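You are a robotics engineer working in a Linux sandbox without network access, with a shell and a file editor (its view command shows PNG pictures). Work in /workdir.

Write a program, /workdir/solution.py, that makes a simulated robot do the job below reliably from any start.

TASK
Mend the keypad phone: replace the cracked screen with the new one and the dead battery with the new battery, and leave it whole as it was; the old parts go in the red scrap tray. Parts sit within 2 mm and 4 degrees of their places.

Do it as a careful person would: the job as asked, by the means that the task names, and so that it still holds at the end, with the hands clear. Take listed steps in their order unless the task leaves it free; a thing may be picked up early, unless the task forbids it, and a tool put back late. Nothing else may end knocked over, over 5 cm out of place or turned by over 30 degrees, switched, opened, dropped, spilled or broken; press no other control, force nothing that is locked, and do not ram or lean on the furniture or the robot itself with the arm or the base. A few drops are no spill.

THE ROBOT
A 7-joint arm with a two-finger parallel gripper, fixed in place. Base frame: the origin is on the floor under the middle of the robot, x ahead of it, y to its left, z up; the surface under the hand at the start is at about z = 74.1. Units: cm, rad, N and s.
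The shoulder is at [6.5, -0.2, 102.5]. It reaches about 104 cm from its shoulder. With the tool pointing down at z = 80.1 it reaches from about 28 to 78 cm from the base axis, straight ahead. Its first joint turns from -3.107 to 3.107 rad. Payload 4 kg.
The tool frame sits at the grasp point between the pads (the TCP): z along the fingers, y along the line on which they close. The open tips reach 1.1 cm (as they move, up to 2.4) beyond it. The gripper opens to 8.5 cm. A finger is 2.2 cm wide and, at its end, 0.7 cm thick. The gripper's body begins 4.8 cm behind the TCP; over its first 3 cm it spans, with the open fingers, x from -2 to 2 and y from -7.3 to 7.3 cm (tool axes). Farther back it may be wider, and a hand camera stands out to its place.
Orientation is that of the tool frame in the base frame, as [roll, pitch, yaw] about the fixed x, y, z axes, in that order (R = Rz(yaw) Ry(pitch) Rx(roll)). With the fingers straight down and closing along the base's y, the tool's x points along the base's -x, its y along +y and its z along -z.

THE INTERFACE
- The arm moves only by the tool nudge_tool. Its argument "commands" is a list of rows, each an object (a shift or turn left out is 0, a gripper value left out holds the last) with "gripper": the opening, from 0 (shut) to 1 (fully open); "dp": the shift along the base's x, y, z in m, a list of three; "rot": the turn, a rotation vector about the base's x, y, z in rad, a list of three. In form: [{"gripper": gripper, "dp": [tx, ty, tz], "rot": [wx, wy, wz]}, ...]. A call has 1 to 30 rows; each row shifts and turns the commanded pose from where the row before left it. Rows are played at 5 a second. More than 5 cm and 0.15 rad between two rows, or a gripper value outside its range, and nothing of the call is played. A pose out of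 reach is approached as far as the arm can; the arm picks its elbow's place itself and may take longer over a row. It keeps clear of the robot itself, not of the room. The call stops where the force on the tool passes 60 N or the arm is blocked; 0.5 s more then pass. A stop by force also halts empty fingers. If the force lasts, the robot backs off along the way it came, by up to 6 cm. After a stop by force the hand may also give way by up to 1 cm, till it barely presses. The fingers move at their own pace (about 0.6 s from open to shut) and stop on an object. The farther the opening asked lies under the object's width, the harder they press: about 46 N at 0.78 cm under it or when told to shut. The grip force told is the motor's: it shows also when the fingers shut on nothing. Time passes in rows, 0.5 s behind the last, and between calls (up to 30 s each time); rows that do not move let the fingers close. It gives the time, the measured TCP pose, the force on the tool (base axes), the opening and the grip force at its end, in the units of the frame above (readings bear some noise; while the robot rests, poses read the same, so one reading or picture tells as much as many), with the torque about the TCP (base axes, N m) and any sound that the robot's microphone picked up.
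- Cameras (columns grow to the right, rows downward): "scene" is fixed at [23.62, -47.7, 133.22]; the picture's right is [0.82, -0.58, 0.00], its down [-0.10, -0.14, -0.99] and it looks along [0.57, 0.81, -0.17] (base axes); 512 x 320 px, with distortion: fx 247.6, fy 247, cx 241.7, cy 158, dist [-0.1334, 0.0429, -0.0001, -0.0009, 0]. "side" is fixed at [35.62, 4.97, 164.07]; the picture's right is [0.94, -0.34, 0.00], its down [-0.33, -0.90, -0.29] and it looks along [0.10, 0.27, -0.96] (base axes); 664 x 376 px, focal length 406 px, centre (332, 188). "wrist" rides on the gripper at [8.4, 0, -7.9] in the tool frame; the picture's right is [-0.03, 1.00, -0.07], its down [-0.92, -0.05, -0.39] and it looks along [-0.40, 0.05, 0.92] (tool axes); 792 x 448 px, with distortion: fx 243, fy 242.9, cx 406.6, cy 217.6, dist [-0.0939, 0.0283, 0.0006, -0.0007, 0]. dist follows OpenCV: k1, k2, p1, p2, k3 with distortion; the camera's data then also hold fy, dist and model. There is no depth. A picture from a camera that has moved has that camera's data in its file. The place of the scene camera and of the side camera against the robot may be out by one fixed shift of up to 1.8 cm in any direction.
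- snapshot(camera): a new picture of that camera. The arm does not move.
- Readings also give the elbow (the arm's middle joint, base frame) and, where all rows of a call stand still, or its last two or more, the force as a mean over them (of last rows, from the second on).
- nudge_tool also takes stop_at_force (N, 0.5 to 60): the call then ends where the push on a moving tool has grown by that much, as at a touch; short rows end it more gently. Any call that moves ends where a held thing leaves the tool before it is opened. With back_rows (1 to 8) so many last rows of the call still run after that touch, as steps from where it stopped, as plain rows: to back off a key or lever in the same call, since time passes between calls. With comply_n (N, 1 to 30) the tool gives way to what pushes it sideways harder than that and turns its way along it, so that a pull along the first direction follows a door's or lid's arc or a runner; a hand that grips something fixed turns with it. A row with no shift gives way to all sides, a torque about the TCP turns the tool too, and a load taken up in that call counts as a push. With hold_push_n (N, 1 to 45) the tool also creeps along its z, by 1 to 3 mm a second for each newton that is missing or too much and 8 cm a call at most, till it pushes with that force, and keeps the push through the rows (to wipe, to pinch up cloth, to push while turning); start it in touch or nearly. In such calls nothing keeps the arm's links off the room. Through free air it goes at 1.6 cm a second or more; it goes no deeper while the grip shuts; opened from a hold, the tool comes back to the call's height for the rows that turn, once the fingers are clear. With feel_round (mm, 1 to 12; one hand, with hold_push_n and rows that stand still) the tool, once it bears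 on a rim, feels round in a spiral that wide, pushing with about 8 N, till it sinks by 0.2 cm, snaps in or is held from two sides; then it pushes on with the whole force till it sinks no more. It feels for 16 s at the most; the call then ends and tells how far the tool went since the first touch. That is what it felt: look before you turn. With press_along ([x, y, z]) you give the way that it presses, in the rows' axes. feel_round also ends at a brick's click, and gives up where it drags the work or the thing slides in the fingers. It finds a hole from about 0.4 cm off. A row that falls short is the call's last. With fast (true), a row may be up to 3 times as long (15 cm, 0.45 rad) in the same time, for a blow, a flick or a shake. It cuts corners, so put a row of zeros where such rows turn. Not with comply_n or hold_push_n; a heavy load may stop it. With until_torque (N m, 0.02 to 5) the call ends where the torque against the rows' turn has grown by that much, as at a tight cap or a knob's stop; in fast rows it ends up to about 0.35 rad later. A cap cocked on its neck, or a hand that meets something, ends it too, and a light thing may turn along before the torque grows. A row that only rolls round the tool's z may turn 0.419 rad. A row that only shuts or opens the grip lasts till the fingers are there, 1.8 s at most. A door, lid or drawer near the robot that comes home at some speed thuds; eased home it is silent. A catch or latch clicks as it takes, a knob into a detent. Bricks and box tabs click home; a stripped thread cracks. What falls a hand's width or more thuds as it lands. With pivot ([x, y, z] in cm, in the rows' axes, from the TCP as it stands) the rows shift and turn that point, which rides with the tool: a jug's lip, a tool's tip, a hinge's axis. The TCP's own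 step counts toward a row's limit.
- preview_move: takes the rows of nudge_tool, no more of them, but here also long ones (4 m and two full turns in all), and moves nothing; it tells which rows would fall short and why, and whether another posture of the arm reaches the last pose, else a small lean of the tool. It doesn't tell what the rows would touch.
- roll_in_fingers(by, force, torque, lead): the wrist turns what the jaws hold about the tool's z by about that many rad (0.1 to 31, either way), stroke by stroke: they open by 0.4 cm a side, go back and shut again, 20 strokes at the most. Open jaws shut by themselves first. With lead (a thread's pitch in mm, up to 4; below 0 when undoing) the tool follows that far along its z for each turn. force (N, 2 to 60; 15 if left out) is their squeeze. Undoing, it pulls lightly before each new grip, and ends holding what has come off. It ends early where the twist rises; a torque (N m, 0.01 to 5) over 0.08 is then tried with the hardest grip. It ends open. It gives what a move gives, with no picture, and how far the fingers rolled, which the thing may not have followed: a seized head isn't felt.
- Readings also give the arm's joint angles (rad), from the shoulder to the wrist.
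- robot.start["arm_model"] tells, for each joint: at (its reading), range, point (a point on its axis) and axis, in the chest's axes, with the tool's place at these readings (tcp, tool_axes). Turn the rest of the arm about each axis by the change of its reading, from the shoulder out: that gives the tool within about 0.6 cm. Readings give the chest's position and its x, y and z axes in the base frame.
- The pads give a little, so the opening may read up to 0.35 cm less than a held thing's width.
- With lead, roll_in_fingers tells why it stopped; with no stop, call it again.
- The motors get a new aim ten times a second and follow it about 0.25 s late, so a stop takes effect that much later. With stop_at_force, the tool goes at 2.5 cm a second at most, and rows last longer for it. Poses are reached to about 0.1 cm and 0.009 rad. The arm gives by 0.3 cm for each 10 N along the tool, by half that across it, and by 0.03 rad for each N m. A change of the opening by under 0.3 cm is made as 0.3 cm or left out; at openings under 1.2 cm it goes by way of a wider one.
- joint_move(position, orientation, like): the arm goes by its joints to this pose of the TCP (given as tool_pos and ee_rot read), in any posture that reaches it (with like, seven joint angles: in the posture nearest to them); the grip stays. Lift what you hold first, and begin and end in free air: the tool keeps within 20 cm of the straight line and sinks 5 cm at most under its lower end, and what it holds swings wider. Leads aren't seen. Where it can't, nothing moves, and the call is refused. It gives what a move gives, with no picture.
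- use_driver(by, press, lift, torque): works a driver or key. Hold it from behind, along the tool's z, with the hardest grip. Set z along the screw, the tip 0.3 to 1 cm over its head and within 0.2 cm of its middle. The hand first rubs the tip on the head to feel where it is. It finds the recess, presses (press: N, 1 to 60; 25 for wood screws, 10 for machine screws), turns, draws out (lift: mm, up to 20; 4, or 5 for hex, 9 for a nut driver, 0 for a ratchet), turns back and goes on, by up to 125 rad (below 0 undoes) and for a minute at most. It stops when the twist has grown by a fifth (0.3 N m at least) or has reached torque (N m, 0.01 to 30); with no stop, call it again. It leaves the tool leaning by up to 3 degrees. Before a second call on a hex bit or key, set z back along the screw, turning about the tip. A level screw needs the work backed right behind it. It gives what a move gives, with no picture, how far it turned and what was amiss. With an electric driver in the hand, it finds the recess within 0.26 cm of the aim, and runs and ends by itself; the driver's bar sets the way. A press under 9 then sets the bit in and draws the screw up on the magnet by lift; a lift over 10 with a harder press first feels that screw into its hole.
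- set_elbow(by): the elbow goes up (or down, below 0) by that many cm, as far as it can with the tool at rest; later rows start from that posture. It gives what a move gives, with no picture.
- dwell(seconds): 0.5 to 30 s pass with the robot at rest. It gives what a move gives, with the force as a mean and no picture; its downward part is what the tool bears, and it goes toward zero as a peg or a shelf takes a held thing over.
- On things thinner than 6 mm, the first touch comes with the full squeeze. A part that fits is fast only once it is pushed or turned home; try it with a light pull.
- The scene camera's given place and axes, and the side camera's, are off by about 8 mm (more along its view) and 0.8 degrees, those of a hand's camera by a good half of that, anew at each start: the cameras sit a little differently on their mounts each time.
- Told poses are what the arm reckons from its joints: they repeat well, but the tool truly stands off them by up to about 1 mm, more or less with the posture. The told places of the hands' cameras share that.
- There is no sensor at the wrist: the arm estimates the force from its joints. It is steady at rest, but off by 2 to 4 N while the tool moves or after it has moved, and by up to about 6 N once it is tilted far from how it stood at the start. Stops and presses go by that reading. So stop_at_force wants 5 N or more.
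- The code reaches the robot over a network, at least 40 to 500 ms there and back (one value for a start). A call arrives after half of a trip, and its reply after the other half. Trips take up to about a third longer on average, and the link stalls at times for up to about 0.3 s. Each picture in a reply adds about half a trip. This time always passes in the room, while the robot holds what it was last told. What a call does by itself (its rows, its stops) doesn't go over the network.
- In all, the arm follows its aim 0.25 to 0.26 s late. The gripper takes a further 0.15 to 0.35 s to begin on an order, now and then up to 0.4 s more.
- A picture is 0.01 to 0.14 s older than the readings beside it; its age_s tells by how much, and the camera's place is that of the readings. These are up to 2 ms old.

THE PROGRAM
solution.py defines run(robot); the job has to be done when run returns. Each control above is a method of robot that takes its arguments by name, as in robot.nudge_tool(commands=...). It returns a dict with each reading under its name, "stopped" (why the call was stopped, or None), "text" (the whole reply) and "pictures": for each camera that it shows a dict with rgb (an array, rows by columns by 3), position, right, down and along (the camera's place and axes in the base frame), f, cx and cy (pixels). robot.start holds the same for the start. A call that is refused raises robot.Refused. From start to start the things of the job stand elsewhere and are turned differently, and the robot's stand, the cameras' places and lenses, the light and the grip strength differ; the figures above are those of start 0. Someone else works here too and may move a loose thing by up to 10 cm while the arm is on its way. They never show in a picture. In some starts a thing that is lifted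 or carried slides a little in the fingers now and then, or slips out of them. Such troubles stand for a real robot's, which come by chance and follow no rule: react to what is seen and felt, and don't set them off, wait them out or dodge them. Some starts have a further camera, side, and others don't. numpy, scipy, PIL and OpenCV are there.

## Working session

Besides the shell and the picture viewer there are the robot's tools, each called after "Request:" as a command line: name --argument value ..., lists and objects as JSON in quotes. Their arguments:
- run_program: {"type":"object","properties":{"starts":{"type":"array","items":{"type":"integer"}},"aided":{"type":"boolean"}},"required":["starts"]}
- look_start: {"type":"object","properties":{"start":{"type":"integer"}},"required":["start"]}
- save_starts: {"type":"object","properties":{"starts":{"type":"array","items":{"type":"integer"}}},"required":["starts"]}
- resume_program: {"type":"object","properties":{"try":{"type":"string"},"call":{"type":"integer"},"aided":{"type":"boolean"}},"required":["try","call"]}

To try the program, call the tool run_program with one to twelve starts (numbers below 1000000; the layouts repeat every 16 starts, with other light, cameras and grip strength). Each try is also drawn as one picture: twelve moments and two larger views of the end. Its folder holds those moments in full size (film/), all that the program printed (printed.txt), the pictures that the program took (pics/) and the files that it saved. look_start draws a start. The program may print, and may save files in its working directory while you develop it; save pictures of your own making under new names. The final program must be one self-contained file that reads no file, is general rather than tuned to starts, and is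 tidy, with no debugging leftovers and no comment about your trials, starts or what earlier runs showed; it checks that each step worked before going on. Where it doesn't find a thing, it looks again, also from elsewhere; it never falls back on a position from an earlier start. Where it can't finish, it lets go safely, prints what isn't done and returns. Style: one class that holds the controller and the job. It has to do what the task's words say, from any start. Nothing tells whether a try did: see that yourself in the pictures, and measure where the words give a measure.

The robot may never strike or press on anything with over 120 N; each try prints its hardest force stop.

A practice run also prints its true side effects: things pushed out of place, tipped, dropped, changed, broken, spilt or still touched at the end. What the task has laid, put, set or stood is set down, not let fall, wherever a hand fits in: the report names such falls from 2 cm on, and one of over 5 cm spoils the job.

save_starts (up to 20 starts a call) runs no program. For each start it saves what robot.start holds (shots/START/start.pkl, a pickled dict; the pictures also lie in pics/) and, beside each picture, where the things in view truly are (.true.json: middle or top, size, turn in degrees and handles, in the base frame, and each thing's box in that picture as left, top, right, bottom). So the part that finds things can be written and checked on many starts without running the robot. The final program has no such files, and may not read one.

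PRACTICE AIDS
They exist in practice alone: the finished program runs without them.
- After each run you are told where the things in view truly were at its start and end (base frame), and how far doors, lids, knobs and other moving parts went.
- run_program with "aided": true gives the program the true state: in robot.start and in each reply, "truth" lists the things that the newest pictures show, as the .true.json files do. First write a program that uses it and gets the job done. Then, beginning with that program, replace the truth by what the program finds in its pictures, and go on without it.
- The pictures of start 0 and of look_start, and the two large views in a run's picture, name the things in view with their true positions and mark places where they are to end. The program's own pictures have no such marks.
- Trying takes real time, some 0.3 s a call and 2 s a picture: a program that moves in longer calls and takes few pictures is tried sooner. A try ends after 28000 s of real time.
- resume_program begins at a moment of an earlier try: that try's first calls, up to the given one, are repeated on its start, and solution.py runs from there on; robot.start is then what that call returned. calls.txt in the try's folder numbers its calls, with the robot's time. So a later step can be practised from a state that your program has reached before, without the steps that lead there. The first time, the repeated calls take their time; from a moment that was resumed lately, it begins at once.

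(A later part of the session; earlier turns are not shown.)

```bash
cd /workdir && sed -n 420,800p dev/main.py
```

```text
        self.probe(min(tries, key=lambda entry: entry[0])[1], clear)

    def probe(self, tool, clear):
        """Comes down lightly from that far over the pose; gives the height at which the hand is held up."""
        self.settle(self.raised(tool, clear))
        self.move(self.raised(tool, -0.17), step=0.12)
        self.touches += 1
        return self.tool[2, 3] - tool[2, 3]

    def set_down(self, part, spot):
        if part.name == "board":
            self.measure_held(part)
            self.settle(self.raised(spot @ inv(self.held), 0.3))
            self.move(self.raised(spot @ inv(self.held), -0.08), step=0.1)
        else:
            self.move(self.raised(spot @ inv(self.held), 0.7), step=1.0, stop_at_force=14)
            self.touch_down(2)

    def let_go(self, part):
        """Ends a failed try: what is still in the fingers is set down where it is."""
        if self.held is not None:
            if self.squeeze > 1.2:
                self.touch_down(7)
            part.pose = self.tool @ self.held
            self.release()
        self.move(self.raised(self.tool, 2), step=1.0)

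    def release(self):
        self.move(self.raised(self.aim, max(0, self.lag() - 0.05)), step=0.2)
        self.set_opening(self.gap + 0.8)
        self.held = None
        self.move(self.raised(self.aim, 2), step=0.7)

    # ------------------------------------------------------------------ finding things

    def find_phone(self):
        """Finds the phone and calibrates the wrist camera, the heights and the sizes on it."""
        mat = self.find_mat()
        self.face(self.azimuth(mat))
        model = self.make_model(PHONE)
        for swing in (0, 0.3, -0.3, 0.6, -0.6):
            view = self.look(self.shoulder + self.apply(self.pose(turn=UP * swing), mat - self.shoulder), 28, 0.4)
            if any(self.calibrate(model, view, pose) for pose in self.search(model, [view], [self.mat_z + 3.4], 1.05)):
                return self.list_parts()
        raise RuntimeError("the phone is not to be seen")

    def list_parts(self):
        """Each part's model is that of the face which lies up; its back is plain."""
        for name, (look, place, grip, closing, lane) in PARTS.items():
            front, place = self.make_model(look), self.pose(np.multiply(place, self.scale))
            self.parts[name] = SimpleNamespace(
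                name=name, model=front, front=front, back=self.make_model(look[:1]), size=front.size * self.scale,
                place=place, seat=self.phone @ place, pose=None if name.startswith("new") else self.phone @ place,
                grip=grip, closing=closing, lane=lane)

    def find_mat(self):
        """The middle of the blue work mat, from the pictures at the start."""
        points = self.grid(100, 100, 1.0) + (*self.shoulder[:2], self.mat_z)
        radius = norm((points - self.shoulder)[..., :2], axis=-1)
        votes = np.zeros(radius.shape)
        for picture in self.robot.start["pictures"].values():
            view = self.make_view(picture)
            brightness = view.rgb.min(-1)
            white = np.median(self.tint(view.rgb[brightness >= np.percentile(brightness, 85)]), axis=0)
            blueness = (self.tint(self.colours(view, points)) - white).min(-1)
            votes = np.maximum(votes, np.clip(blueness - 0.1, 0, 0.08) * self.in_picture(view, points))
        votes = ndimage.gaussian_filter(votes * (radius > 30) * (radius < 95), 18)
        return points.reshape(-1, 3)[np.where((radius > 45) & (radius < 70), votes, -1).argmax()]

    def calibrate(self, model, overview, pose):
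        """Fits the phone's pose, its size and the camera's seat on the hand to views from all round."""
        top, yaw = pose[:3, 3] + UP * 1.73, self.heading(pose)
        views = [overview]
        for x, y, turn, lean in ((0, 0, 1.3, 0.5), (-1, 6, 0, 0.25), (1, 0, 0, 0),
                                 (-1, -6, 0, 0.25), (0, 0, -1.3, -0.1)):
            views.append(self.look(top + pose[:3, :3] @ (x, y, 0), 9, lean, yaw + turn))
        matches = []
        for view in views:
            heights = np.linspace(-0.2, 0.2, 9) * (view.pose[2, 3] - top[2])
            seeds = [seed for height in heights for _, seed in
                     self.candidates(model, view, top + UP * height, 4, 1, yaw + np.linspace(-0.14, 0.14, 5))]
            score, seen = max((self.fit(model, [view], seed, reaches=(0.3, 0.2, 0.12)) for seed in seeds),
                              key=lambda fit: fit[0], default=(0, None))
            if score > 0.5:
                matches.append(self.match(model, view, seen, 0.12))
        if len(matches) < 5:
            return False
        spread = np.array((3, 3, 3, 0, 0, 0.3, 1, 1, 1, 0.03, 0.03, 0.03, 0.1))
        pose = self.solve(matches, self.solve(matches, pose, spread, 100), spread, 3)
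        score, self.phone = self.fit(model, views, pose, spread, (0.15, 0.12, 0.12))
        if score < 0.62:
            self.camera_fix, self.scale = np.eye(4), 1.0
            return False
        self.phone[2, 3] = self.touch_cover() - 1.73 * self.scale
        self.move(self.raised(self.tool, 2))
        spread[2] = 0
        self.phone = self.fit(model, views, self.solve(matches, self.phone, spread, 3), spread, (0.15, 0.12))[1]
        self.mat_z = self.phone[2, 3] - 3.2 - 0.22 * self.scale
        self.balance_colours(overview)
        return True

    def touch_cover(self):
        """Sets the fingertips on the cover, beside the screen; gives the height at which they rest."""
        opening = 3.7 * self.scale
        tips = self.apply(self.phone, np.multiply((0.9, 0, 1.73), self.scale))
        tool = self.tips_at(tips + 0.6 * UP, self.heading(self.phone), 0, opening)
        self.travel(tool, opening)
        self.settle(tool)
        if not self.touch_down(2):
            raise RuntimeError("the fingers don't feel the cover")
        return self.tool[2, 3] - self.tip_length(self.gap)

    def balance_colours(self, view):
        """Takes the keys for white, and notes the mat's tint."""
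        keys = self.apply(self.phone, (self.grid(1.4, 1.6, 0.1) + (-3.1, 0, 1.87)) * self.scale)
        white = self.colours(view, keys).mean((0, 1))
        self.gains = white.mean() / white
        around = self.apply(self.phone, self.grid(12, 20, 0.5)) * (1, 1, 0) + UP * self.mat_z
        tints = self.tint(self.colours(view, around) * self.gains)
        self.mat_tint = np.median(tints[self.visible(view, around)], axis=0)

    def locate(self, part):
        """Measures where the part lies: near where it was, or else anywhere on the table, or on its other face."""
        for model in (part.model, part.back if part.model is part.front else part.front):
            part.model = model
            if part.pose is not None and self.inspect(part, part.pose):
                return part.pose
            for height in (26, 17):
                for guess in self.search(model, self.survey(height), (self.mat_z + 0.4, part.seat[2, 3]), 0.9):
                    if self.inspect(part, guess):
                        return part.pose
        raise RuntimeError(f"the {part.name} is not to be found")

    def search(self, model, views, levels, least):
        """The likeliest poses of the model at these heights, best first."""
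        found = []
        for view, level in product(views, levels):
            centre = np.append(view.pose[:2, 3], level + model.size[2])
            found += [(likeness + self.judge(model, [view], seed)[0], seed)
                      for likeness, seed in self.candidates(model, view, centre, 24, 3)]
        places = []
        for score, pose in sorted(found, key=lambda entry: -entry[0]):
            if score > least and all(norm(pose[:2, 3] - other[:2, 3]) > 4 for other in places):
                places.append(pose)
        return places[:3]

    def inspect(self, part, guess):
        """Measures the part from three close views round the guess; tells whether it is there."""
        for _ in range(2):
            views = self.look_closely(guess[:3, 3])
            score, pose = self.recognise(part, views, guess)
            if score < 0.75:
                for seed in self.seeds(part, views, guess):
                    other_score, other = self.recognise(part, views, seed)
                    if other_score > score + 0.02:
                        score, pose = other_score, other
            if score < 0.62:
                return False
            near, guess = norm(pose[:2, 3] - guess[:2, 3]) < 3, pose
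            if near:
                break
            self.close_views = []
        hover = self.apply(pose, self.corners(part))[:, 2].min() - self.mat_z
        part.pose = self.raised(pose, -hover) if -0.13 < hover < 0.27 else pose
        return True

    def seeds(self, part, views, guess):
        """Poses in which a part may lie that has been moved from the guess, or has fallen from it."""
        levels = {round(max(guess[2, 3], self.mat_z)), round(self.mat_z + 0.4)}
        if self.over_holder(guess[:3, 3]):
            levels |= {round(part.seat[2, 3]), round(part.seat[2, 3] + 1)}
            yield part.seat
        for level in levels:
            fallen = self.raised(guess, level - guess[2, 3])
            yield fallen
            for view in views:
                for _, seed in self.candidates(part.model, view, fallen[:3, 3] + UP * part.model.size[2], 12, 3):
                    yield seed

    def recognise(self, part, views, seed):
        """Judges a part from the seed, either way round, and doesn't take one screen for the other."""
        half_turn = self.pose(turn=UP * np.pi)
        score, pose = self.judge(part.model, views, seed)
        if part.model is part.back or part.name in TINY:
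            # These look the same from both ends.
            pose = pose if pose[:3, 0] @ self.phone[:3, 0] > 0 else pose @ half_turn
        elif score > 0.5:
            turned = self.judge(part.model, views, pose @ half_turn)
            score, pose = max((score, pose), turned, key=lambda fit: fit[0] + 0.02 * fit[1][:3, 0] @ self.phone[:3, 0])
        if part.model is part.back or part.name.endswith("screen"):
            score *= self.lined(views, pose) == (part.model is self.parts["cracked screen"].front)
        return score, pose

    def lined(self, views, pose):
        """Whether the middle of a part shows fine lines, such as cracks, in every view; a glare shows in some only."""
        middle = self.apply(pose, (self.grid(1.4, 1.4, 0.04) + (0.23, 0, 0.45)) * self.scale)
        greys = [self.colours(view, middle).mean(-1) for view in views if self.visible(view, middle).all()]
        return min(((cv2.GaussianBlur(grey, (0, 0), 2) - cv2.GaussianBlur(grey, (0, 0), 6)).std() for grey in greys),
                   default=0) > 2

    def look_closely(self, point):
        """Three views of the place; the last ones serve as long as the hand has touched nothing."""
        level, span = (self.phone[2, 3], 5) if self.over_holder(point) else (self.mat_z, 6.5)
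        centre = np.append(point[:2], level + 1)
        if not self.close_views or norm(centre - self.close_views[0].subject) > 3.2:
            frame = self.pose(centre, UP * self.azimuth(centre))
            self.close_views = [self.look(self.apply(frame, offset), 7, 0.25, self.azimuth(centre))
                                for offset in ((-1.5, span, 0), (-1.5, -span, 0), (1, 0, 0))]
            self.close_views[0].subject = centre
        return self.close_views

    def survey(self, height=26):
        """Looks over the whole mat and maps where it is bare."""
        frame = self.raised(self.phone, self.mat_z - self.phone[2, 3])
        views = [self.look(self.apply(frame, (-1, y, 0)), height, 0.4) for y in (26, 9, -9, -26)]
        points = self.apply(frame, self.grid(40, 55, 0.5))
        bare = ndimage.binary_opening(self.bare_mat(views, points), iterations=2) & ~self.over_holder(points)
        pieces = ndimage.label(bare)[0]
        bare &= np.isin(pieces, pieces[self.over_holder(points, 5)])
        cover = self.parts["cover"]
        bare &= (abs(self.apply(inv(cover.pose), points))[..., :2] > cover.size[:2] / 2).any(-1)
        spanned = ndimage.distance_transform_edt(ndimage.distance_transform_edt(~bare) < 20) >= 20
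        self.map = SimpleNamespace(frame=frame, points=points, room=0.5 * ndimage.distance_transform_edt(bare),
                                   beyond=0.5 * ndimage.distance_transform_edt(~spanned))
        return views

    def mapped(self, layer, points):
        cells = np.round(2 * self.apply(inv(self.map.frame), points)[..., 1::-1] + (np.array(layer.shape) - 1) / 2)
        return layer[tuple(np.moveaxis(np.clip(cells, 0, np.array(layer.shape) - 1).astype(int), -1, 0))]

    def overhang(self, tool):
        """How far the wrist camera stands out over the open mat, where the leaflet may be."""
        camera = (tool @ self.mount)[:3, 3]
        return self.mapped(self.map.beyond, camera + 1.5 * self.phone[:3, 0])

    def free_spot(self, back, front, half_width):
        """A bare place on the mat near the phone, with that much room along and across it."""
        self.survey()
        outline = self.grid((front - back) / 2, half_width, 1.0).reshape(-1, 3) + ((front + back) / 2, 0, 0)
        places = self.map.points[::2, ::2][self.map.room[::2, ::2] > half_width]
        options = []
        for turn, lean in product(np.linspace(-1.6, 1.6, 17), (0, 0.2, 0.4)):
            yaw = self.heading(self.phone) + turn
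            room = self.mapped(self.map.room, places[:, None] + self.apply(self.pose(turn=UP * yaw), outline)).min(1)
            costs = norm(places - self.phone[:3, 3], axis=1) + 6 * abs(turn) + 30 * lean - 12 * np.minimum(room, 2.5)
            options += [(cost, yaw, lean, place) for cost, place in zip(costs[room > 0], places[room > 0])]
        for _, yaw, lean, place in sorted(options, key=lambda option: option[0]):
            spot = self.pose(place, UP * yaw)
            tools = [self.hand(self.apply(spot, (x, 0, 4)), yaw, lean) for x in (0, max(0, front - 4))]
            if all(self.reachable(tool) and self.overhang(tool) < 1 for tool in tools):
                return spot
        raise RuntimeError("there is no free place on the mat")

    def find_tray(self):
        """Measures the scrap tray's rim from straight above it."""
        for _ in range(4):
            close = self.tray is not None
            views = [self.look(self.tray.pose[:3, 3] - 2 * self.phone[:3, 0], 22, 0.4)] if close else self.survey()
            points = self.raised(self.map.frame, 2.5)
            points = self.apply(points, self.grid(30, 50, 0.2))
            redness = np.max([-self.tint(self.colours(view, points))[..., 0] * self.visible(view, points)
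                              for view in views], axis=0)
            red = ndimage.binary_opening(redness > max(0.45, 0.68 * np.sort(redness, axis=None)[-800]))
            labels, count = ndimage.label(red)
            previous, self.tray = self.tray, None
            if count:
                rim = points[labels == 1 + np.bincount(labels.ravel())[1:].argmax()]
                middle, size, angle = cv2.minAreaRect(rim[:, :2].astype(np.float32))
                if min(size) > 5:
                    yaw = np.radians(angle + 90 * (size[1] > size[0]))
                    self.tray = SimpleNamespace(pose=self.pose((*middle, self.mat_z + 0.4), UP * yaw),
                                                size=np.sort(size)[::-1], red=rim)
                    if close and norm(previous.pose[:2, 3] - middle) < 2.5:
                        return
        raise RuntimeError("the scrap tray is not to be found")

    def tray_spot(self):
        """A place in the emptier half of the tray, square to its walls."""
        self.find_tray()
        tray = self.tray
        halves = [self.apply(tray.pose, (side * 0.2 * tray.size[0], 0, 0)) for side in (-1, 1)]
        place = max(halves, key=lambda half: (norm((tray.red - half)[:, :2], axis=1) < 2.5).sum())
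        turn = (self.heading(tray.pose) - self.azimuth(place) + np.pi / 4) % (np.pi / 2) - np.pi / 4
        return self.pose(place, UP * (self.azimuth(place) + turn))

    def in_tray(self, pose):
        if self.over_holder(pose[:3, 3]):
            return False
        self.find_tray()
        return (abs((inv(self.tray.pose) @ pose)[:3, 3]) < np.append(self.tray.size / 2 - 1.5, 1.6)).all()

    def bare_mat(self, views, points):
        """Which points on the table show the mat's colour in one of the views."""
        bare = np.zeros(points.shape[:-1], bool)
        along = self.mat_tint / norm(self.mat_tint)
        for view in views:
            tint = self.tint(self.colours(view, points))
            bare |= ((tint @ along > 0.65 * norm(self.mat_tint)) & (abs(tint @ (along[1], -along[0])) < 0.15)
                     & self.visible(view, points))
        return bare

    # ------------------------------------------------------------------ fitting a look to pictures

    def make_model(self, look):
        """A look's templates, its colour samples and its edges with the colour step across each."""
        size = np.array(look[0][2:5])
        colours = np.array([patch[5] or SHADE for patch in look] + [MAT], float)
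        known = np.array([None not in patch for patch in look] + [False])
        edges = []
        for number, (x, y, length, width, z, _) in enumerate(look):
            for nx, ny, side in ((1, 0, width), (-1, 0, width), (0, 1, length), (0, -1, length)):
                count = 0 if z is None else max(2, round(side / min(0.35, size[0] / 3)))
                for along in (np.arange(count) - (count - 1) / 2) * 0.88 * side / max(count, 1):
                    point = (x + nx * length / 2 + ny * along, y + ny * width / 2 + nx * along, z)
                    edges.append((*point, nx, ny, 0, number))
        points, normals, owner = np.split(np.array(edges), (3, 6), axis=1)
        deep, inside, outside = (self.paint(look, points + offset * normals) for offset in (-0.2, -0.02, 0.02))
        # What lies beyond a rim is unknown, so any step counts there, unless a vivid colour ends at it.
        rim = ~(known[inside] & known[outside])
        vague = rim & (np.ptp(colours[inside], axis=1) < 120)
        keep = (inside == owner[:, 0]) & (outside < inside) & ~(vague & (deep != inside))
        steps = np.where(rim[:, None], colours[inside].mean(1, keepdims=True), colours[outside]) - colours[inside]
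        steps /= norm(steps, axis=1, keepdims=True) + 1e-9
        canvas = self.paint(look, self.grid(*((size[:2] * 3.4 + 3) // 1 / 6 + 0.01), 1 / 18))
        templates = [self.tones(np.where(canvas[..., None] < 0, ground, colours[canvas]))
                     for ground in (MAT, TRAY, HOLDER)]
        face = self.grid(*(size[:2] / 2 - 0.1), 0.15).reshape(-1, 3)
        face = face[known[self.paint(look, face)]]
        face[:, 2] = [look[number][4] for number in self.paint(look, face)]
        return SimpleNamespace(
            size=size, points=points[keep], normals=normals[keep], rim=rim[keep], vague=vague[keep], steps=steps[keep],
            wall=np.where(known[inside], 1, -1)[keep],
            face=face, face_tones=self.tones(colours[self.paint(look, face)]),
            templates=[cv2.GaussianBlur(template, (0, 0), 2.5)[::3, ::3] for template in templates])

    @staticmethod
    def paint(look, points):
        """The number of the uppermost rectangle at each point, -1 beside them all."""
        numbers = np.full(points.shape[:-1], -1)
        for number, (x, y, length, width, _, _) in enumerate(look):
            numbers[(abs(points[..., 0] - x) < length / 2) & (abs(points[..., 1] - y) < width / 2)] = number
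        return numbers

    def candidates(self, model, view, centre, radius, count, yaws=np.radians(np.arange(0, 360, 10))):
        """The best matches (likeness, pose) of the template in the level plane round the centre."""
        cell = self.scale / 6
        half = radius + norm(model.size) * self.scale / 2 + 1
        points = centre + self.grid(half, half, cell)
        seen = self.visible(view, points)
        if not seen.any():
            return []
        plan = self.tones(self.colours(view, points, 0.5 * cell * view.focal[0] / norm(view.pose[:3, 3] - centre)))
        plan[~seen] = np.median(plan[seen], axis=0)
        # Grain keeps blank areas from matching.
        plan += np.random.default_rng(0).normal(0, 5, plan.shape)
        found = []
        for yaw in yaws:
            turn = cv2.getRotationMatrix2D((len(plan) // 2,) * 2, np.degrees(yaw), 1)
            turned = cv2.warpAffine(plan, turn, plan.shape[:2], flags=cv2.INTER_NEAREST)
            scores = np.max([cv2.matchTemplate(turned, each, cv2.TM_CCOEFF_NORMED) for each in model.templates], axis=0)
            for row, column in np.argwhere((scores == cv2.dilate(scores, np.ones((13, 13)))) & (scores > 0.3)):
                shift = cell * np.array((column - scores.shape[1] // 2, row - scores.shape[0] // 2, 0))
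                if norm(shift) < radius:
                    found.append((scores[row, column], yaw, shift))
        best = []
        for likeness, yaw, shift in sorted(found, key=lambda entry: -entry[0]):
            pose = self.pose(centre, UP * yaw) @ self.pose(shift - UP * model.size[2] * self.scale)
            if all(norm(pose[:3, 3] - other[:3, 3]) > 1.5 or pose[:3, 0] @ other[:3, 0] < 0.8 for _, other in best):
                best.append((likeness, pose))
            if len(best) == count:
                break
        return best

    def judge(self, model, views, seed):
        """Fits the part from the seed; the score (0 to 1) counts both its edges and its colours."""
        reaches = np.minimum((0.5, 0.4, 0.3, 0.2, 0.12, 0.12), model.size[0] / 4)
        free = self.fit(model, views, seed, reaches=reaches)
        level = [self.pose(start[:3, 3], UP * self.heading(start)) for start in (seed, free[1])]
        fits = [self.fit(model, views, start, (1, 1, 0.5, 0, 0, 0.3), reaches) for start in level]
        # Things mostly lie level, so a tilted pose has to fit clearly better; tiny parts don't show their tilt.
        score, pose = max(fits, key=lambda fit: fit[0])
```

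```bash
cd /workdir && sed -n 800,1200p dev/main.py; df -h /workdir | tail -1
```

```text
        score, pose = max(fits, key=lambda fit: fit[0])
        if free[0] > score + 0.03 and model.size[0] > 2:
            score, pose = free
        points, likeness = self.apply(pose, model.face * self.scale), 0
        for view in views:
            seen = self.visible(view, points)
            if seen.mean() > 0.6:
                shown, expected = self.tones(self.colours(view, points[None, seen]))[0], model.face_tones[seen]
                likeness = max(likeness, self.likeness(shown, expected))
        return score * min(1, likeness / 0.7), pose

    @staticmethod
    def likeness(shown, expected):
        """Compares a plain face by its colour, and any other by its pattern."""
        if (expected == expected[0]).all():
            return 1 - norm(shown - expected) / norm(expected)
        shown, expected = (tones - tones.mean(0) * (1, 0, 0) for tones in (shown, expected))
        return (shown * expected).sum() / (norm(shown) * norm(expected) + 1e-9)

    def fit(self, model, views, pose, spread=(1, 1, 0.5, 0.15, 0.15, 0.3), reaches=(0.4, 0.3, 0.2, 0.12, 0.12)):
        """Moves the model until its edges lie on those in the views; gives their agreement and the pose."""
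        for reach in reaches:
            matches = [match for match in (self.match(model, view, pose, reach) for view in views) if match]
            if not matches:
                return 0.0, pose
            pose = self.solve(matches, pose, spread, 10 * reach)
        return np.concatenate([match.agreement for match in matches]).mean(), pose

    def match(self, model, view, pose, reach):
        """Finds, for each edge point in sight, the picture's edge within reach across it."""
        points, normals = self.apply(pose, model.points * self.scale), model.normals @ pose[:3, :3].T
        rays = view.pose[:3, 3] - points
        wall_in_sight = (rays * normals).sum(1) / norm(rays, axis=1) * model.wall * model.size[2] > 0.04
        use = np.flatnonzero(self.visible(view, points) & ~(model.rim & wall_in_sight))
        if len(use) < 0.2 * len(points):
            return None
        points, normals = points[use], normals[use]
        pixels = self.project(view, points)
        along = self.project(view, points + 0.1 * np.cross(pose[:3, 2], normals)) - pixels
        outward = self.project(view, points + 0.1 * normals) - pixels
        across = along[:, ::-1] * (1, -1) / norm(along, axis=1, keepdims=True)
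        across *= np.sign((across * outward).sum(1, keepdims=True))
        pixels_per_cm = 10 * np.median(norm(outward, axis=1))
        span = np.clip(reach * pixels_per_cm, 2, 40)
        offsets = 0.5 * np.arange(-int(2 * span) - 2, int(2 * span) + 3)
        lines = pixels[:, None] + offsets[:, None] * across[:, None]
        profiles = np.mean([self.sample(view.rgb, lines + k * along[:, None]) for k in (-1, -0.5, 0, 0.5, 1)], axis=0)
        slopes = cv2.GaussianBlur(np.gradient(profiles, 0.5, axis=1), (7, 1), 1.2)
        response = np.where(model.vague[use, None], norm(slopes, axis=2), (slopes * model.steps[use, None]).sum(2))
        left, middle, right = response[:, :-2], response[:, 1:-1], response[:, 2:]
        peaks = np.where((middle > left) & (middle >= right) & (middle > 0), middle, 0)
        best = np.arange(len(use)), (peaks * np.exp(-(offsets[1:-1] / span) ** 2)).argmax(1)
        fraction = (right - left)[best] / np.maximum((2 * middle - left - right)[best], 1e-6)
        found = offsets[1:-1][best[1]] + 0.25 * np.clip(fraction, -1, 1)
        weight = peaks[best] ** 2 / (peaks[best] ** 2 + 9)
        return SimpleNamespace(view=view, points=model.points[use], across=across, weight=weight,
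                               pixels=pixels + found[:, None] * across,
                               agreement=weight * np.exp(-0.5 * found ** 2 / (1 + (0.04 * pixels_per_cm) ** 2)))

    def solve(self, matches, pose, spread, outlier_pixels):
        """Robust least squares on matched edges.

        The spread tells how far each unknown may go: the part's shift and turn, and after those
        the camera's shift and turn and the scale. What has no spread stays as it is.
        """
        spread = np.pad(np.array(spread, float), (0, 13 - len(spread)))
        free = np.flatnonzero(spread)
        weight = np.concatenate([match.weight for match in matches])

        def changed(x):
            return (pose @ self.pose(x[:3], x[3:6]), self.camera_fix @ self.pose(x[6:9], x[9:12]),
                    self.scale * (1 + x[12]))

        def errors(x):
            moved, fix, scale = changed(x)
            return np.concatenate([((self.project(match.view, self.apply(moved, match.points * scale), fix)
                                     - match.pixels) * match.across).sum(1) for match in matches])

        x = np.zeros(13)
        for _ in range(4):
            error = errors(x)
            slopes = np.stack([(errors(x + 1e-4 * np.eye(13)[k]) - error) / 1e-4 for k in free])
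            weighted = slopes * weight / (1 + (error / outlier_pixels) ** 2)
            x[free] -= np.linalg.solve(weighted @ slopes.T + np.diag(spread[free] ** -2),
                                       weighted @ error + x[free] / spread[free] ** 2)
        moved, self.camera_fix, self.scale = changed(x)
        return moved

    # ------------------------------------------------------------------ pictures

    def look(self, target, height, lean, yaw=None):
        self.travel(self.viewpoint(target, height, lean, yaw), OPEN)
        return self.snapshot()

    def viewpoint(self, target, height, lean=0.3, yaw=None):
        """A tool pose that aims the camera at the target, with the fingertips that high over the mat."""
        yaw = self.azimuth(target) if yaw is None else yaw
        for change in (0, 0.12, -0.12, 0.25, -0.25, 0.4, -0.4, 0):
            tool = self.hand((0, 0, self.mat_z + height + 1.3), yaw, lean + change)
            camera = tool @ self.mount
            aimed = camera[:3, 3] + camera[:3, 2] * (target[2] - camera[2, 3]) / camera[2, 2]
            tool[:2, 3] = (target - aimed)[:2]
            if self.reachable(tool):
                break
        return tool

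    def snapshot(self):
        self.move(self.aim)
        return self.make_view(self.robot.snapshot(camera="wrist")["pictures"]["wrist"])

    def make_view(self, picture):
        axes = Rotation.from_matrix(np.column_stack([picture["right"], picture["down"], picture["along"]]))
        rgb = picture["rgb"].astype(np.float32) * self.gains
        return SimpleNamespace(
            rgb=rgb, smooth=cv2.GaussianBlur(rgb, (0, 0), 0.8), pose=self.pose(picture["position"], axes.as_rotvec()),
            focal=np.array([picture["f"], picture.get("fy", picture["f"])]), centre=(picture["cx"], picture["cy"]),
            distortion=picture.get("dist", [0] * 5), tool=self.tool, gap=self.gap)

    def project(self, view, points, fix=None):
        local = self.apply(inv(view.pose @ (self.camera_fix if fix is None else fix)), points)
        x, y = np.moveaxis(local[..., :2] / np.maximum(local[..., 2:], 0.01), -1, 0)
        k1, k2, p1, p2, k3 = view.distortion
        r2 = np.minimum(x * x + y * y, 3.0)
        radial = 1 + r2 * (k1 + r2 * (k2 + r2 * k3))
        return np.stack([x * radial + 2 * p1 * x * y + p2 * (r2 + 2 * x * x),
                         y * radial + 2 * p2 * x * y + p1 * (r2 + 2 * y * y)], -1) * view.focal + view.centre

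    def in_picture(self, view, points):
        rays, pixels = points - view.pose[:3, 3], self.project(view, points)
        inside = (pixels > 4) & (pixels < np.array(view.rgb.shape[1::-1]) - 5)
        return inside.all(-1) & (rays @ view.pose[:3, 2] > 0.55 * norm(rays, axis=-1))

    def visible(self, view, points):
        """Which points are in the wrist camera's picture and not behind the gripper."""
        seen = self.in_picture(view, points)
        eye, local = (inv(view.tool) @ view.pose @ self.camera_fix)[:3, 3], self.apply(inv(view.tool), points)
        tip, half = self.tip_length(view.gap), view.gap / 2
        for x in (-1.2, -0.4, 0.4, 1.2):
            share = (eye[0] - x) / np.maximum(eye[0] - local[..., 0], 0.01)
            y, z = abs(eye[1] + share * (local[..., 1] - eye[1])), eye[2] + share * (local[..., 2] - eye[2])
            inner = np.interp(z, (-4.4, -4.2, tip - 3.4), (-1, half - 1.6, half - 0.1))
            outer = half + np.interp(z, (tip - 6, tip - 4, tip - 2.5, tip), (7, 3.4, 1.7, 1.0))
            seen &= ~((share < 1) & (z < tip + 0.2) & (y > inner) & (y < outer))
        return seen

    def colours(self, view, points, blur=None):
        image = cv2.GaussianBlur(view.rgb, (0, 0), blur) if blur else view.smooth
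        return self.sample(image, self.project(view, points))

    @staticmethod
    def sample(image, pixels):
        return cv2.remap(image, pixels.astype(np.float32), None, cv2.INTER_LINEAR, borderMode=cv2.BORDER_REPLICATE)

    @staticmethod
    def tones(rgb):
        """Brightness, red against blue, and green against both."""
        return (rgb @ np.array([[0.33, 1.2, -0.8], [0.33, 0, 1.6], [0.33, -1.2, -0.8]])).astype(np.float32)

    @staticmethod
    def tint(rgb):
        """Green and blue against red; shade leaves it as it is."""
        return np.log((rgb[..., 1:] + 8) / (rgb[..., :1] + 8))

    # ------------------------------------------------------------------ the arm

    def read(self, reply):
        self.tool = self.pose(reply["tool_pos"], Rotation.from_euler("xyz", reply["ee_rot"]).as_rotvec())
        self.gap, self.squeeze = reply["finger_gap"], reply["finger_force"]
        self.force, self.report = reply["force"], reply["text"]
        self.sounds += str(reply.get("heard") or "")

    def play(self, rows, **options):
        """Plays the rows; tells whether they ran to their end."""
        for first in range(0, len(rows), 30):
            reply = self.robot.nudge_tool(commands=rows[first:first + 30], **options)
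            self.read(reply)
            if reply["stopped"] or "out of reach" in self.report:
                self.aim = self.tool.copy()
                return False
        return True

    def face(self, azimuth):
        """Brings the hand high over the mat's near edge, with its camera on the far side."""
        place = self.apply(self.pose(self.shoulder, UP * azimuth), (40, 0, 10))
        tool = self.pose(turn=UP * (azimuth - self.azimuth(self.tool[:3, 3]))) @ self.tool
        tool[:3, 3] = place
        self.move(tool, OPEN)
        self.aim = self.hand(place, azimuth, 0.4)
        self.read(self.robot.joint_move(position=place.tolist(), like=[float(azimuth), 0, 0, 1.7, 0, 1.0, 0],
                                        orientation=Rotation.from_matrix(self.aim[:3, :3]).as_euler("xyz").tolist()))

    def move(self, goal, opening=None, step=4.0, **options):
        """Goes straight to the pose; tells whether it got there."""
        shift, turn = self.difference(self.aim, goal)
        count = int(max(norm(shift) / step, norm(turn) / 0.13)) + 1
        rows = [{"dp": (shift / count / 100).tolist(), "rot": (turn / count).tolist()} for _ in range(count)]
        if opening is not None:
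            rows[0]["gripper"] = float(np.clip(opening / OPEN, 0, 1))
        self.aim = goal.copy()
        if self.play(rows, **options):
            return True
        # Empty fingers that come off what they pressed on are also reported as losing it.
        return self.held is None and "left the tool" in self.report and self.move(goal, opening, step, **options)

    def travel(self, goal, opening):
        """Takes the empty hand up, across over the phone's top, and down to the pose."""
        clear = self.mat_z + 7 + self.tip_length(min(opening, self.gap))
        if self.aim[2, 3] < clear - 0.3:
            self.move(self.raised(self.aim, clear - self.aim[2, 3]))
        self.move(self.raised(goal, max(0, clear - goal[2, 3])), opening)
        if goal[2, 3] < clear:
            self.move(goal, step=1.5)

    def settle(self, goal):
        """Goes to the pose and corrects what the joints' friction leaves over, unless something is in the way."""
        for _ in range(6):
            if not self.move(goal, step=0.5) or norm(self.force) > 9:
                return
            shift, turn = self.difference(goal, self.tool)
            if norm(shift[:2]) < 0.025 and abs(shift[2]) < 0.05 and norm(turn) < 0.005:
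                return
            self.aim = self.pose(turn=0.5 * turn) @ goal
            self.aim[:3, 3] = goal[:3, 3] + 0.6 * shift

    def touch_down(self, depth):
        """Sinks in small steps until something bears the hand; tells whether it did."""
        for _ in range(int(depth / 0.15)):
            before = self.tool[2, 3]
            if not self.move(self.raised(self.aim, -0.15)) or (self.lag() > 0.18 and before - self.tool[2, 3] < 0.05):
                return True
        return False

    def set_opening(self, *openings):
        self.play([{"gripper": float(np.clip(opening / OPEN, 0, 1))} for opening in openings] + [{}, {}])

    def lag(self):
        """How far the tool is held up above its aim; it presses with about 30 N for each cm."""
        return self.tool[2, 3] - self.aim[2, 3]

    def reachable(self, tool):
        """Whether the arm gets there and a little higher, without straightening or twisting itself far."""
        wrist = tool[:3, 3] - HAND * tool[:3, 2] - self.shoulder
        distance, twist = norm(wrist), self.heading(tool) - self.azimuth(tool[:3, 3])
        if distance < 28 or norm(wrist + 3 * UP) > 72.3 or np.cos(twist) < -0.3:
            return False
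        forearm = np.arcsin(wrist[2] / distance) - np.arccos(
            (distance ** 2 + FOREARM ** 2 - UPPER_ARM ** 2) / (2 * distance * FOREARM))
        return forearm - np.arctan2(tool[2, 2], tool[:2, 2] @ wrist[:2] / norm(wrist[:2])) > 0.3

    @staticmethod
    def tip_length(opening):
        """How far the fingertips reach beyond the grasp point at that opening."""
        return np.sqrt(5.71 ** 2 - (opening / 2 - 0.49) ** 2) - 3.22

    # ------------------------------------------------------------------ geometry

    def hand(self, place, yaw, lean):
        """The tool pointing down with its camera toward the yaw; a lean swings the fingers that way."""
        return self.pose(place, UP * yaw) @ self.pose(turn=(0, -lean, 0)) @ self.pose(turn=(np.pi, 0, 0))

    def tips_at(self, place, yaw, lean, opening):
        return self.hand(place, yaw, lean) @ self.pose(-UP * self.tip_length(opening))

    def over_holder(self, points, margin=0.0):
        return (abs(self.apply(inv(self.phone), points)[..., :2]) < np.add((9.5, 4.7), margin)).all(-1)

    def misfit(self, part, pose, goal):
        """How far the part's corners lie from where they belong, along each of the goal's axes."""
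        return abs(self.apply(inv(goal) @ pose, self.corners(part)) - self.corners(part)).max(0)

    @staticmethod
    def corners(part):
        return np.array(list(product((-0.5, 0.5), (-0.5, 0.5), (0,)))) * part.size

    def azimuth(self, point):
        return np.arctan2(point[1] - self.shoulder[1], point[0] - self.shoulder[0])

    def raised(self, pose, height):
        return self.pose(UP * height) @ pose

    @staticmethod
    def heading(pose):
        return np.arctan2(pose[1, 0], pose[0, 0])

    @staticmethod
    def pose(place=(0, 0, 0), turn=(0, 0, 0)):
        matrix = np.eye(4)
        matrix[:3, :3] = cv2.Rodrigues(np.array(turn, float))[0]
        matrix[:3, 3] = place
        return matrix

    @staticmethod
    def apply(pose, points):
        return np.asarray(points) @ pose[:3, :3].T + pose[:3, 3]

    @staticmethod
    def difference(start, end):
        return end[:3, 3] - start[:3, 3], Rotation.from_matrix(end[:3, :3] @ start[:3, :3].T).as_rotvec()

    @staticmethod
    def grid(half_x, half_y, cell):
        x, y = np.meshgrid(*(cell * np.arange(-int(half / cell), int(half / cell) + 1) for half in (half_x, half_y)))
        return np.stack([x, y, np.zeros_like(x)], -1)


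def run(robot):
    PhoneMender(robot).mend()
/dev/vda        252G   11G   71G  13% /
```

Request:
run_program --starts '[4012,4013,4014,4015,4016,4017,4018,4019,4020,4021,4022,4023]'

```text
start 4012: the program ran to its end; ended at 829 s after 624 calls; force stops 0; side effects: none; picture: runs/057_start4012/film.png
truly, at the start (base frame, cm): new battery middle [63.9, 46.6, 74.7], turned -52.0 degrees; new screen middle [59.0, 52.9, 74.5], turned -52.0 degrees; keypad middle [41.9, 49.5, 78.1], turned -31.0 degrees; front cover middle [43.3, 51.9, 77.5], turned -31.0 degrees; cracked screen middle [44.5, 53.9, 77.9], turned -31.0 degrees; scrap tray top [17.6, 59.6, 73.6], turned -31.0 degrees; red scrap tray middle [17.6, 59.6, 74.5], turned -31.0 degrees
truly, at the end (base frame, cm): new battery middle [42.8, 51.3, 77.0], turned -31.0 degrees; new screen middle [44.5, 54.0, 77.9], turned -31.0 degrees; keypad middle [41.8, 49.5, 78.1], turned -31.0 degrees; front cover middle [43.3, 51.9, 77.5], turned -31.0 degrees; cracked screen middle [20.0, 58.2, 73.9], turned -31.0 degrees; dead battery middle [15.3, 61.0, 74.1], turned -31.0 degrees; scrap tray top [17.6, 59.6, 73.6], turned -31.0 degrees; red scrap tray middle [17.6, 59.6, 74.5], turned -31.0 degrees; parts rest middle [29.5, 67.9, 73.8], turned -30.0 degrees
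The phone is mended and the old parts are in the scrap tray.

start 4013: the program ran to its end; ended at 599 s after 566 calls; force stops 0; side effects: none; picture: runs/057_start4013/film.png
truly, at the start (base frame, cm): new battery middle [58.1, 10.4, 74.0], turned -63.0 degrees; new screen middle [54.0, 17.6, 73.3], turned -61.0 degrees; keypad middle [41.4, 39.6, 78.0], turned -51.0 degrees; front cover middle [43.7, 41.4, 77.4], turned -51.0 degrees; cracked screen middle [45.6, 43.0, 77.8], turned -51.0 degrees; scrap tray top [26.9, 54.9, 73.4], turned -23.0 degrees; spares rest middle [53.2, 8.3, 73.5], turned -44.0 degrees
truly, at the end (base frame, cm): 
The phone is mended and the old parts are in the scrap tray.

start 4014: the program ran to its end; ended at 587 s after 565 calls; force stops 0; side effects: none; picture: runs/057_start4014/film.png
truly, at the start (base frame, cm): new battery middle [63.7, 23.9, 74.0], turned -9.0 degrees; new screen middle [55.7, 24.6, 74.4], turned -6.0 degrees; keypad middle [39.2, 41.6, 78.4], turned -46.0 degrees; front cover middle [41.1, 43.4, 77.8], turned -46.0 degrees; cracked screen middle [42.6, 44.9, 78.1], turned -46.0 degrees; scrap tray top [20.0, 63.7, 74.0], turned -55.0 degrees; spares rest middle [61.8, 19.2, 74.1], turned -26.0 degrees; leaflet middle [66.8, 56.7, 86.0], turned -52.0 degrees
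truly, at the end (base frame, cm): new battery middle [40.5, 42.9, 77.3], turned -46.0 degrees; new screen middle [42.7, 44.9, 78.1], turned -46.0 degrees; keypad middle [39.2, 41.6, 78.4], turned -46.0 degrees; front cover middle [41.1, 43.4, 77.8], turned -46.0 degrees; cracked screen middle [21.7, 61.4, 74.2], turned -55.0 degrees; dead battery middle [18.4, 66.2, 74.4], turned -55.0 degrees; scrap tray top [20.0, 63.7, 74.0], turned -55.0 degrees; red scrap tray middle [20.0, 63.7, 74.9], turned -55.0 degrees; parts rest middle [41.8, 63.0, 74.1], turned -75.0 degrees
The phone is mended and the old parts are in the scrap tray.

start 4015: the program ran to its end; ended at 558 s after 550 calls; force stops 0; side effects: none; picture: runs/057_start4015/film.png
truly, at the start (base frame, cm): new battery middle [78.0, 15.4, 74.1], turned -26.0 degrees; new screen middle [71.5, 18.5, 73.3], turned -26.0 degrees; keypad middle [50.0, 29.3, 77.9], turned -53.0 degrees; front cover middle [52.2, 31.0, 77.3], turned -53.0 degrees; cracked screen middle [54.0, 32.3, 77.7], turned -53.0 degrees; scrap tray top [38.7, 40.4, 73.4], turned -1.0 degrees; red scrap tray middle [38.7, 40.4, 74.2], turned -1.0 degrees
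truly, at the end (base frame, cm): 
The phone is mended and the old parts are in the scrap tray.

start 4016: the program ran to its end; ended at 815 s after 797 calls; force stops 0; side effects: none; picture: runs/057_start4016/film.png
truly, at the start (base frame, cm): new battery middle [53.8, 16.5, 75.3], turned -67.0 degrees; new screen middle [50.8, 23.7, 75.0], turned -68.0 degrees; keypad middle [41.6, 35.1, 78.9], turned -44.0 degrees; front cover middle [43.4, 37.0, 78.4], turned -44.0 degrees; cracked screen middle [44.9, 38.6, 78.7], turned -44.0 degrees; scrap tray top [26.5, 48.9, 74.5], turned 3.0 degrees; red scrap tray middle [26.5, 48.9, 75.3], turned 3.0 degrees; parts rest middle [36.6, 59.0, 74.6], turned -40.0 degrees; spares rest middle [54.9, 21.1, 74.6], turned -69.0 degrees
truly, at the end (base frame, cm): new battery middle [42.9, 36.4, 77.9], turned -44.0 degrees; new screen middle [45.0, 38.6, 78.7], turned -44.0 degrees; keypad middle [41.6, 35.1, 78.9], turned -44.0 degrees; front cover middle [43.4, 37.0, 78.4], turned -44.0 degrees; cracked screen middle [23.7, 48.9, 74.7], turned 2.0 degrees; dead battery middle [29.3, 49.1, 74.9], turned 3.0 degrees; scrap tray top [26.5, 48.9, 74.5], turned 3.0 degrees; red scrap tray middle [26.5, 48.9, 75.3], turned 3.0 degrees; parts rest middle [36.6, 59.0, 74.6], turned -40.0 degrees; spares rest middle [54.9, 21.1, 74.6], turned -69.0 degrees
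The fingers missed the board.
The fingers missed the board.
The phone is mended and the old parts are in the scrap tray.

start 4017: the program ran to its end; ended at 652 s after 572 calls; force stops 0; side effects: none; picture: runs/057_start4017/film.png
truly, at the start (base frame, cm): new battery middle [61.7, 34.1, 75.1], turned -26.0 degrees; new screen middle [55.0, 37.4, 75.0], turned -25.0 degrees; keypad middle [51.6, 47.4, 79.0], turned -49.0 degrees; front cover middle [53.7, 49.1, 78.4], turned -49.0 degrees; cracked screen middle [55.3, 50.6, 78.8], turned -49.0 degrees; scrap tray top [38.8, 58.0, 74.5], turned -78.0 degrees; red scrap tray middle [38.8, 58.0, 75.4], turned -78.0 degrees
truly, at the end (base frame, cm): new battery middle [53.1, 48.6, 77.9], turned -49.0 degrees; new screen middle [55.3, 50.6, 78.8], turned -49.0 degrees; keypad middle [51.6, 47.3, 79.0], turned -49.0 degrees; front cover middle [53.7, 49.1, 78.4], turned -49.0 degrees; cracked screen middle [38.2, 60.9, 74.8], turned 12.0 degrees; dead battery middle [39.4, 55.2, 74.9], turned 11.0 degrees; scrap tray top [38.8, 58.0, 74.5], turned -78.0 degrees; red scrap tray middle [38.8, 58.0, 75.4], turned -78.0 degrees; parts rest middle [51.8, 71.2, 74.6], turned -24.0 degrees; spares rest middle [59.1, 30.4, 74.7], turned -53.0 degrees; leaflet middle [76.1, 70.5, 86.7], turned -55.0 degrees
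The phone is mended and the old parts are in the scrap tray.

start 4018: the program ran to its end; ended at 707 s after 554 calls; force stops 0; side effects: none; picture: runs/057_start4018/film.png
truly, at the start (base frame, cm): new battery middle [65.1, 41.0, 74.1], turned -55.0 degrees; new screen middle [61.0, 47.1, 74.8], turned -56.0 degrees; keypad middle [42.3, 51.3, 78.7], turned -44.0 degrees; front cover middle [44.3, 53.4, 78.1], turned -44.0 degrees; cracked screen middle [46.0, 55.1, 78.4], turned -44.0 degrees; scrap tray top [16.1, 66.2, 74.1], turned -34.0 degrees; red scrap tray middle [16.1, 66.2, 75.0], turned -34.0 degrees
truly, at the end (base frame, cm): new battery middle [43.8, 52.8, 77.5], turned -44.0 degrees; new screen middle [46.1, 55.2, 78.4], turned -44.0 degrees; keypad middle [42.3, 51.3, 78.7], turned -44.0 degrees; front cover middle [44.3, 53.4, 78.1], turned -44.0 degrees; cracked screen middle [18.8, 64.6, 74.4], turned -34.0 degrees; dead battery middle [13.4, 68.2, 74.5], turned -34.0 degrees; scrap tray top [16.1, 66.2, 74.1], turned -34.0 degrees; red scrap tray middle [16.1, 66.2, 75.0], turned -34.0 degrees; parts rest middle [33.6, 73.1, 74.2], turned -26.0 degrees
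The phone is mended and the old parts are in the scrap tray.

start 4019: the program ran to its end; ended at 648 s after 640 calls; force stops 0; side effects: none; picture: runs/057_start4019/film.png
truly, at the start (base frame, cm): new battery middle [74.6, 19.9, 74.5], turned -57.0 degrees; new screen middle [70.3, 26.6, 73.3], turned -58.0 degrees; keypad middle [50.2, 41.2, 77.9], turned -54.0 degrees; front cover middle [52.2, 42.7, 77.3], turned -54.0 degrees; cracked screen middle [53.9, 44.0, 77.7], turned -54.0 degrees; scrap tray top [27.9, 60.9, 73.5], turned -51.0 degrees; spares rest middle [68.6, 18.9, 73.7], turned -12.0 degrees; red scrap tray middle [27.9, 60.9, 74.4], turned -51.0 degrees
truly, at the end (base frame, cm): new battery middle [51.6, 42.3, 76.9], turned -54.0 degrees; new screen middle [54.0, 44.1, 77.7], turned -53.0 degrees; keypad middle [50.2, 41.3, 77.9], turned -53.0 degrees; front cover middle [52.2, 42.7, 77.3], turned -54.0 degrees; cracked screen middle [29.8, 58.8, 73.7], turned -51.0 degrees; dead battery middle [25.9, 63.5, 73.9], turned -51.0 degrees; scrap tray top [27.9, 60.9, 73.5], turned -51.0 degrees; red scrap tray middle [27.9, 60.9, 74.4], turned -51.0 degrees; parts rest middle [51.5, 61.9, 73.7], turned -62.0 degrees
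The phone is mended and the old parts are in the scrap tray.

start 4020: the program ran to its end; ended at 609 s after 567 calls; force stops 0; side effects: none; picture: runs/057_start4020/film.png
truly, at the start (base frame, cm): new battery middle [62.1, 7.0, 75.4], turned -56.0 degrees; new screen middle [57.9, 13.2, 76.1], turned -58.0 degrees; keypad middle [45.9, 28.4, 79.7], turned -56.0 degrees; front cover middle [48.0, 29.8, 79.2], turned -56.0 degrees; cracked screen middle [49.8, 31.0, 79.5], turned -56.0 degrees; scrap tray top [25.6, 45.4, 75.4], turned -71.0 degrees; spares rest middle [60.5, 14.3, 75.5], turned -109.0 degrees
truly, at the end (base frame, cm): new battery middle [47.4, 29.5, 78.7], turned -56.0 degrees; new screen middle [49.8, 31.0, 79.5], turned -56.0 degrees; keypad middle [46.0, 28.4, 79.7], turned -57.0 degrees; front cover middle [48.0, 29.8, 79.2], turned -56.0 degrees; cracked screen middle [24.7, 48.2, 75.6], turned 19.0 degrees; dead battery middle [26.5, 42.7, 75.7], turned 19.0 degrees; scrap tray top [25.6, 45.4, 75.4], turned -71.0 degrees; red scrap tray middle [25.6, 45.4, 76.1], turned -71.0 degrees; parts rest middle [41.2, 48.5, 77.0], turned -82.0 degrees
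The phone is mended and the old parts are in the scrap tray.

start 4021: the program ran to its end; ended at 666 s after 558 calls; force stops 0; side effects: none; picture: runs/057_start4021/film.png
truly, at the start (base frame, cm): new battery middle [62.3, 20.6, 75.3], turned -35.0 degrees; new screen middle [55.8, 25.1, 74.3], turned -34.0 degrees; keypad middle [42.7, 39.7, 79.0], turned -45.0 degrees; front cover middle [44.8, 41.7, 78.4], turned -45.0 degrees; cracked screen middle [46.5, 43.4, 78.8], turned -45.0 degrees; scrap tray top [27.9, 54.6, 74.5], turned -61.0 degrees; spares rest middle [62.6, 25.0, 74.6], turned -60.0 degrees; leaflet middle [59.0, 62.5, 86.9], turned -49.0 degrees; red scrap tray middle [27.9, 54.6, 75.4], turned -61.0 degrees; parts rest middle [36.5, 63.8, 74.6], turned -43.0 degrees
truly, at the end (base frame, cm): new battery middle [44.2, 41.1, 77.9], turned -45.0 degrees; new screen middle [46.5, 43.5, 78.8], turned -44.0 degrees; keypad middle [42.8, 39.7, 79.0], turned -45.0 degrees; front cover middle [44.8, 41.7, 78.4], turned -45.0 degrees; cracked screen middle [26.4, 57.3, 74.7], turned -61.0 degrees; dead battery middle [29.3, 51.9, 74.9], turned -61.0 degrees; scrap tray top [27.8, 54.5, 74.5], turned -61.0 degrees; red scrap tray middle [27.8, 54.5, 75.4], turned -61.0 degrees; parts rest middle [36.5, 63.8, 74.6], turned -43.0 degrees; leaflet middle [59.0, 62.5, 86.9], turned -49.0 degrees
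The phone is mended and the old parts are in the scrap tray.

start 4022: the program ran to its end; ended at 694 s after 556 calls; force stops 0; side effects: none; picture: runs/057_start4022/film.png
truly, at the start (base frame, cm): new battery middle [57.6, 13.3, 75.3], turned -86.0 degrees; new screen middle [56.9, 21.3, 76.1], turned -86.0 degrees; keypad middle [45.9, 41.3, 79.7], turned -48.0 degrees; front cover middle [47.8, 43.1, 79.2], turned -48.0 degrees; cracked screen middle [49.5, 44.6, 79.5], turned -48.0 degrees; scrap tray top [32.5, 51.7, 75.3], turned -25.0 degrees; red scrap tray middle [32.5, 51.7, 76.2], turned -25.0 degrees; parts rest middle [42.5, 63.9, 75.4], turned -48.0 degrees
truly, at the end (base frame, cm): new battery middle [47.3, 42.6, 78.7], turned -48.0 degrees; new screen middle [49.5, 44.6, 79.5], turned -48.0 degrees; keypad middle [45.9, 41.3, 79.7], turned -48.0 degrees; front cover middle [47.8, 43.1, 79.2], turned -48.0 degrees; cracked screen middle [29.7, 52.8, 75.5], turned -23.0 degrees; dead battery middle [35.2, 50.5, 75.7], turned -25.0 degrees; scrap tray top [32.5, 51.7, 75.3], turned -25.0 degrees; red scrap tray middle [32.5, 51.7, 76.2], turned -25.0 degrees; parts rest middle [42.5, 63.9, 75.4], turned -48.0 degrees; spares rest middle [59.2, 19.0, 75.4], turned -34.0 degrees
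The cracked screen slipped out on the way.
The phone is mended and the old parts are in the scrap tray.

start 4023: the program ran to its end; ended at 602 s after 561 calls; force stops 0; side effects: none; picture: runs/057_start4023/film.png
truly, at the start (base frame, cm): new battery middle [64.5, 14.7, 73.6], turned -60.0 degrees; new screen middle [60.7, 21.5, 73.4], turned -60.0 degrees; keypad middle [51.5, 39.4, 78.0], turned -48.0 degrees; front cover middle [53.4, 41.2, 77.5], turned -48.0 degrees; cracked screen middle [55.0, 42.7, 77.8], turned -48.0 degrees; scrap tray top [33.5, 60.7, 73.6], turned -47.0 degrees; spares rest middle [57.4, 15.0, 73.7], turned -46.0 degrees
truly, at the end (base frame, cm): new battery middle [52.8, 40.7, 77.0], turned -48.0 degrees; new screen middle [55.0, 42.7, 77.8], turned -48.0 degrees; keypad middle [51.5, 39.4, 78.0], turned -47.0 degrees; front cover middle [53.4, 41.2, 77.5], turned -48.0 degrees; cracked screen middle [35.5, 58.6, 73.8], turned -48.0 degrees; dead battery middle [31.6, 63.1, 74.0], turned -47.0 degrees; scrap tray top [33.5, 60.7, 73.6], turned -47.0 degrees; red scrap tray middle [33.5, 60.7, 74.5], turned -47.0 degrees; parts rest middle [44.4, 66.2, 73.7], turned -55.0 degrees; leaflet middle [68.3, 63.8, 86.0], turned -45.0 degrees
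The phone is mended and the old parts are in the scrap tray.
```

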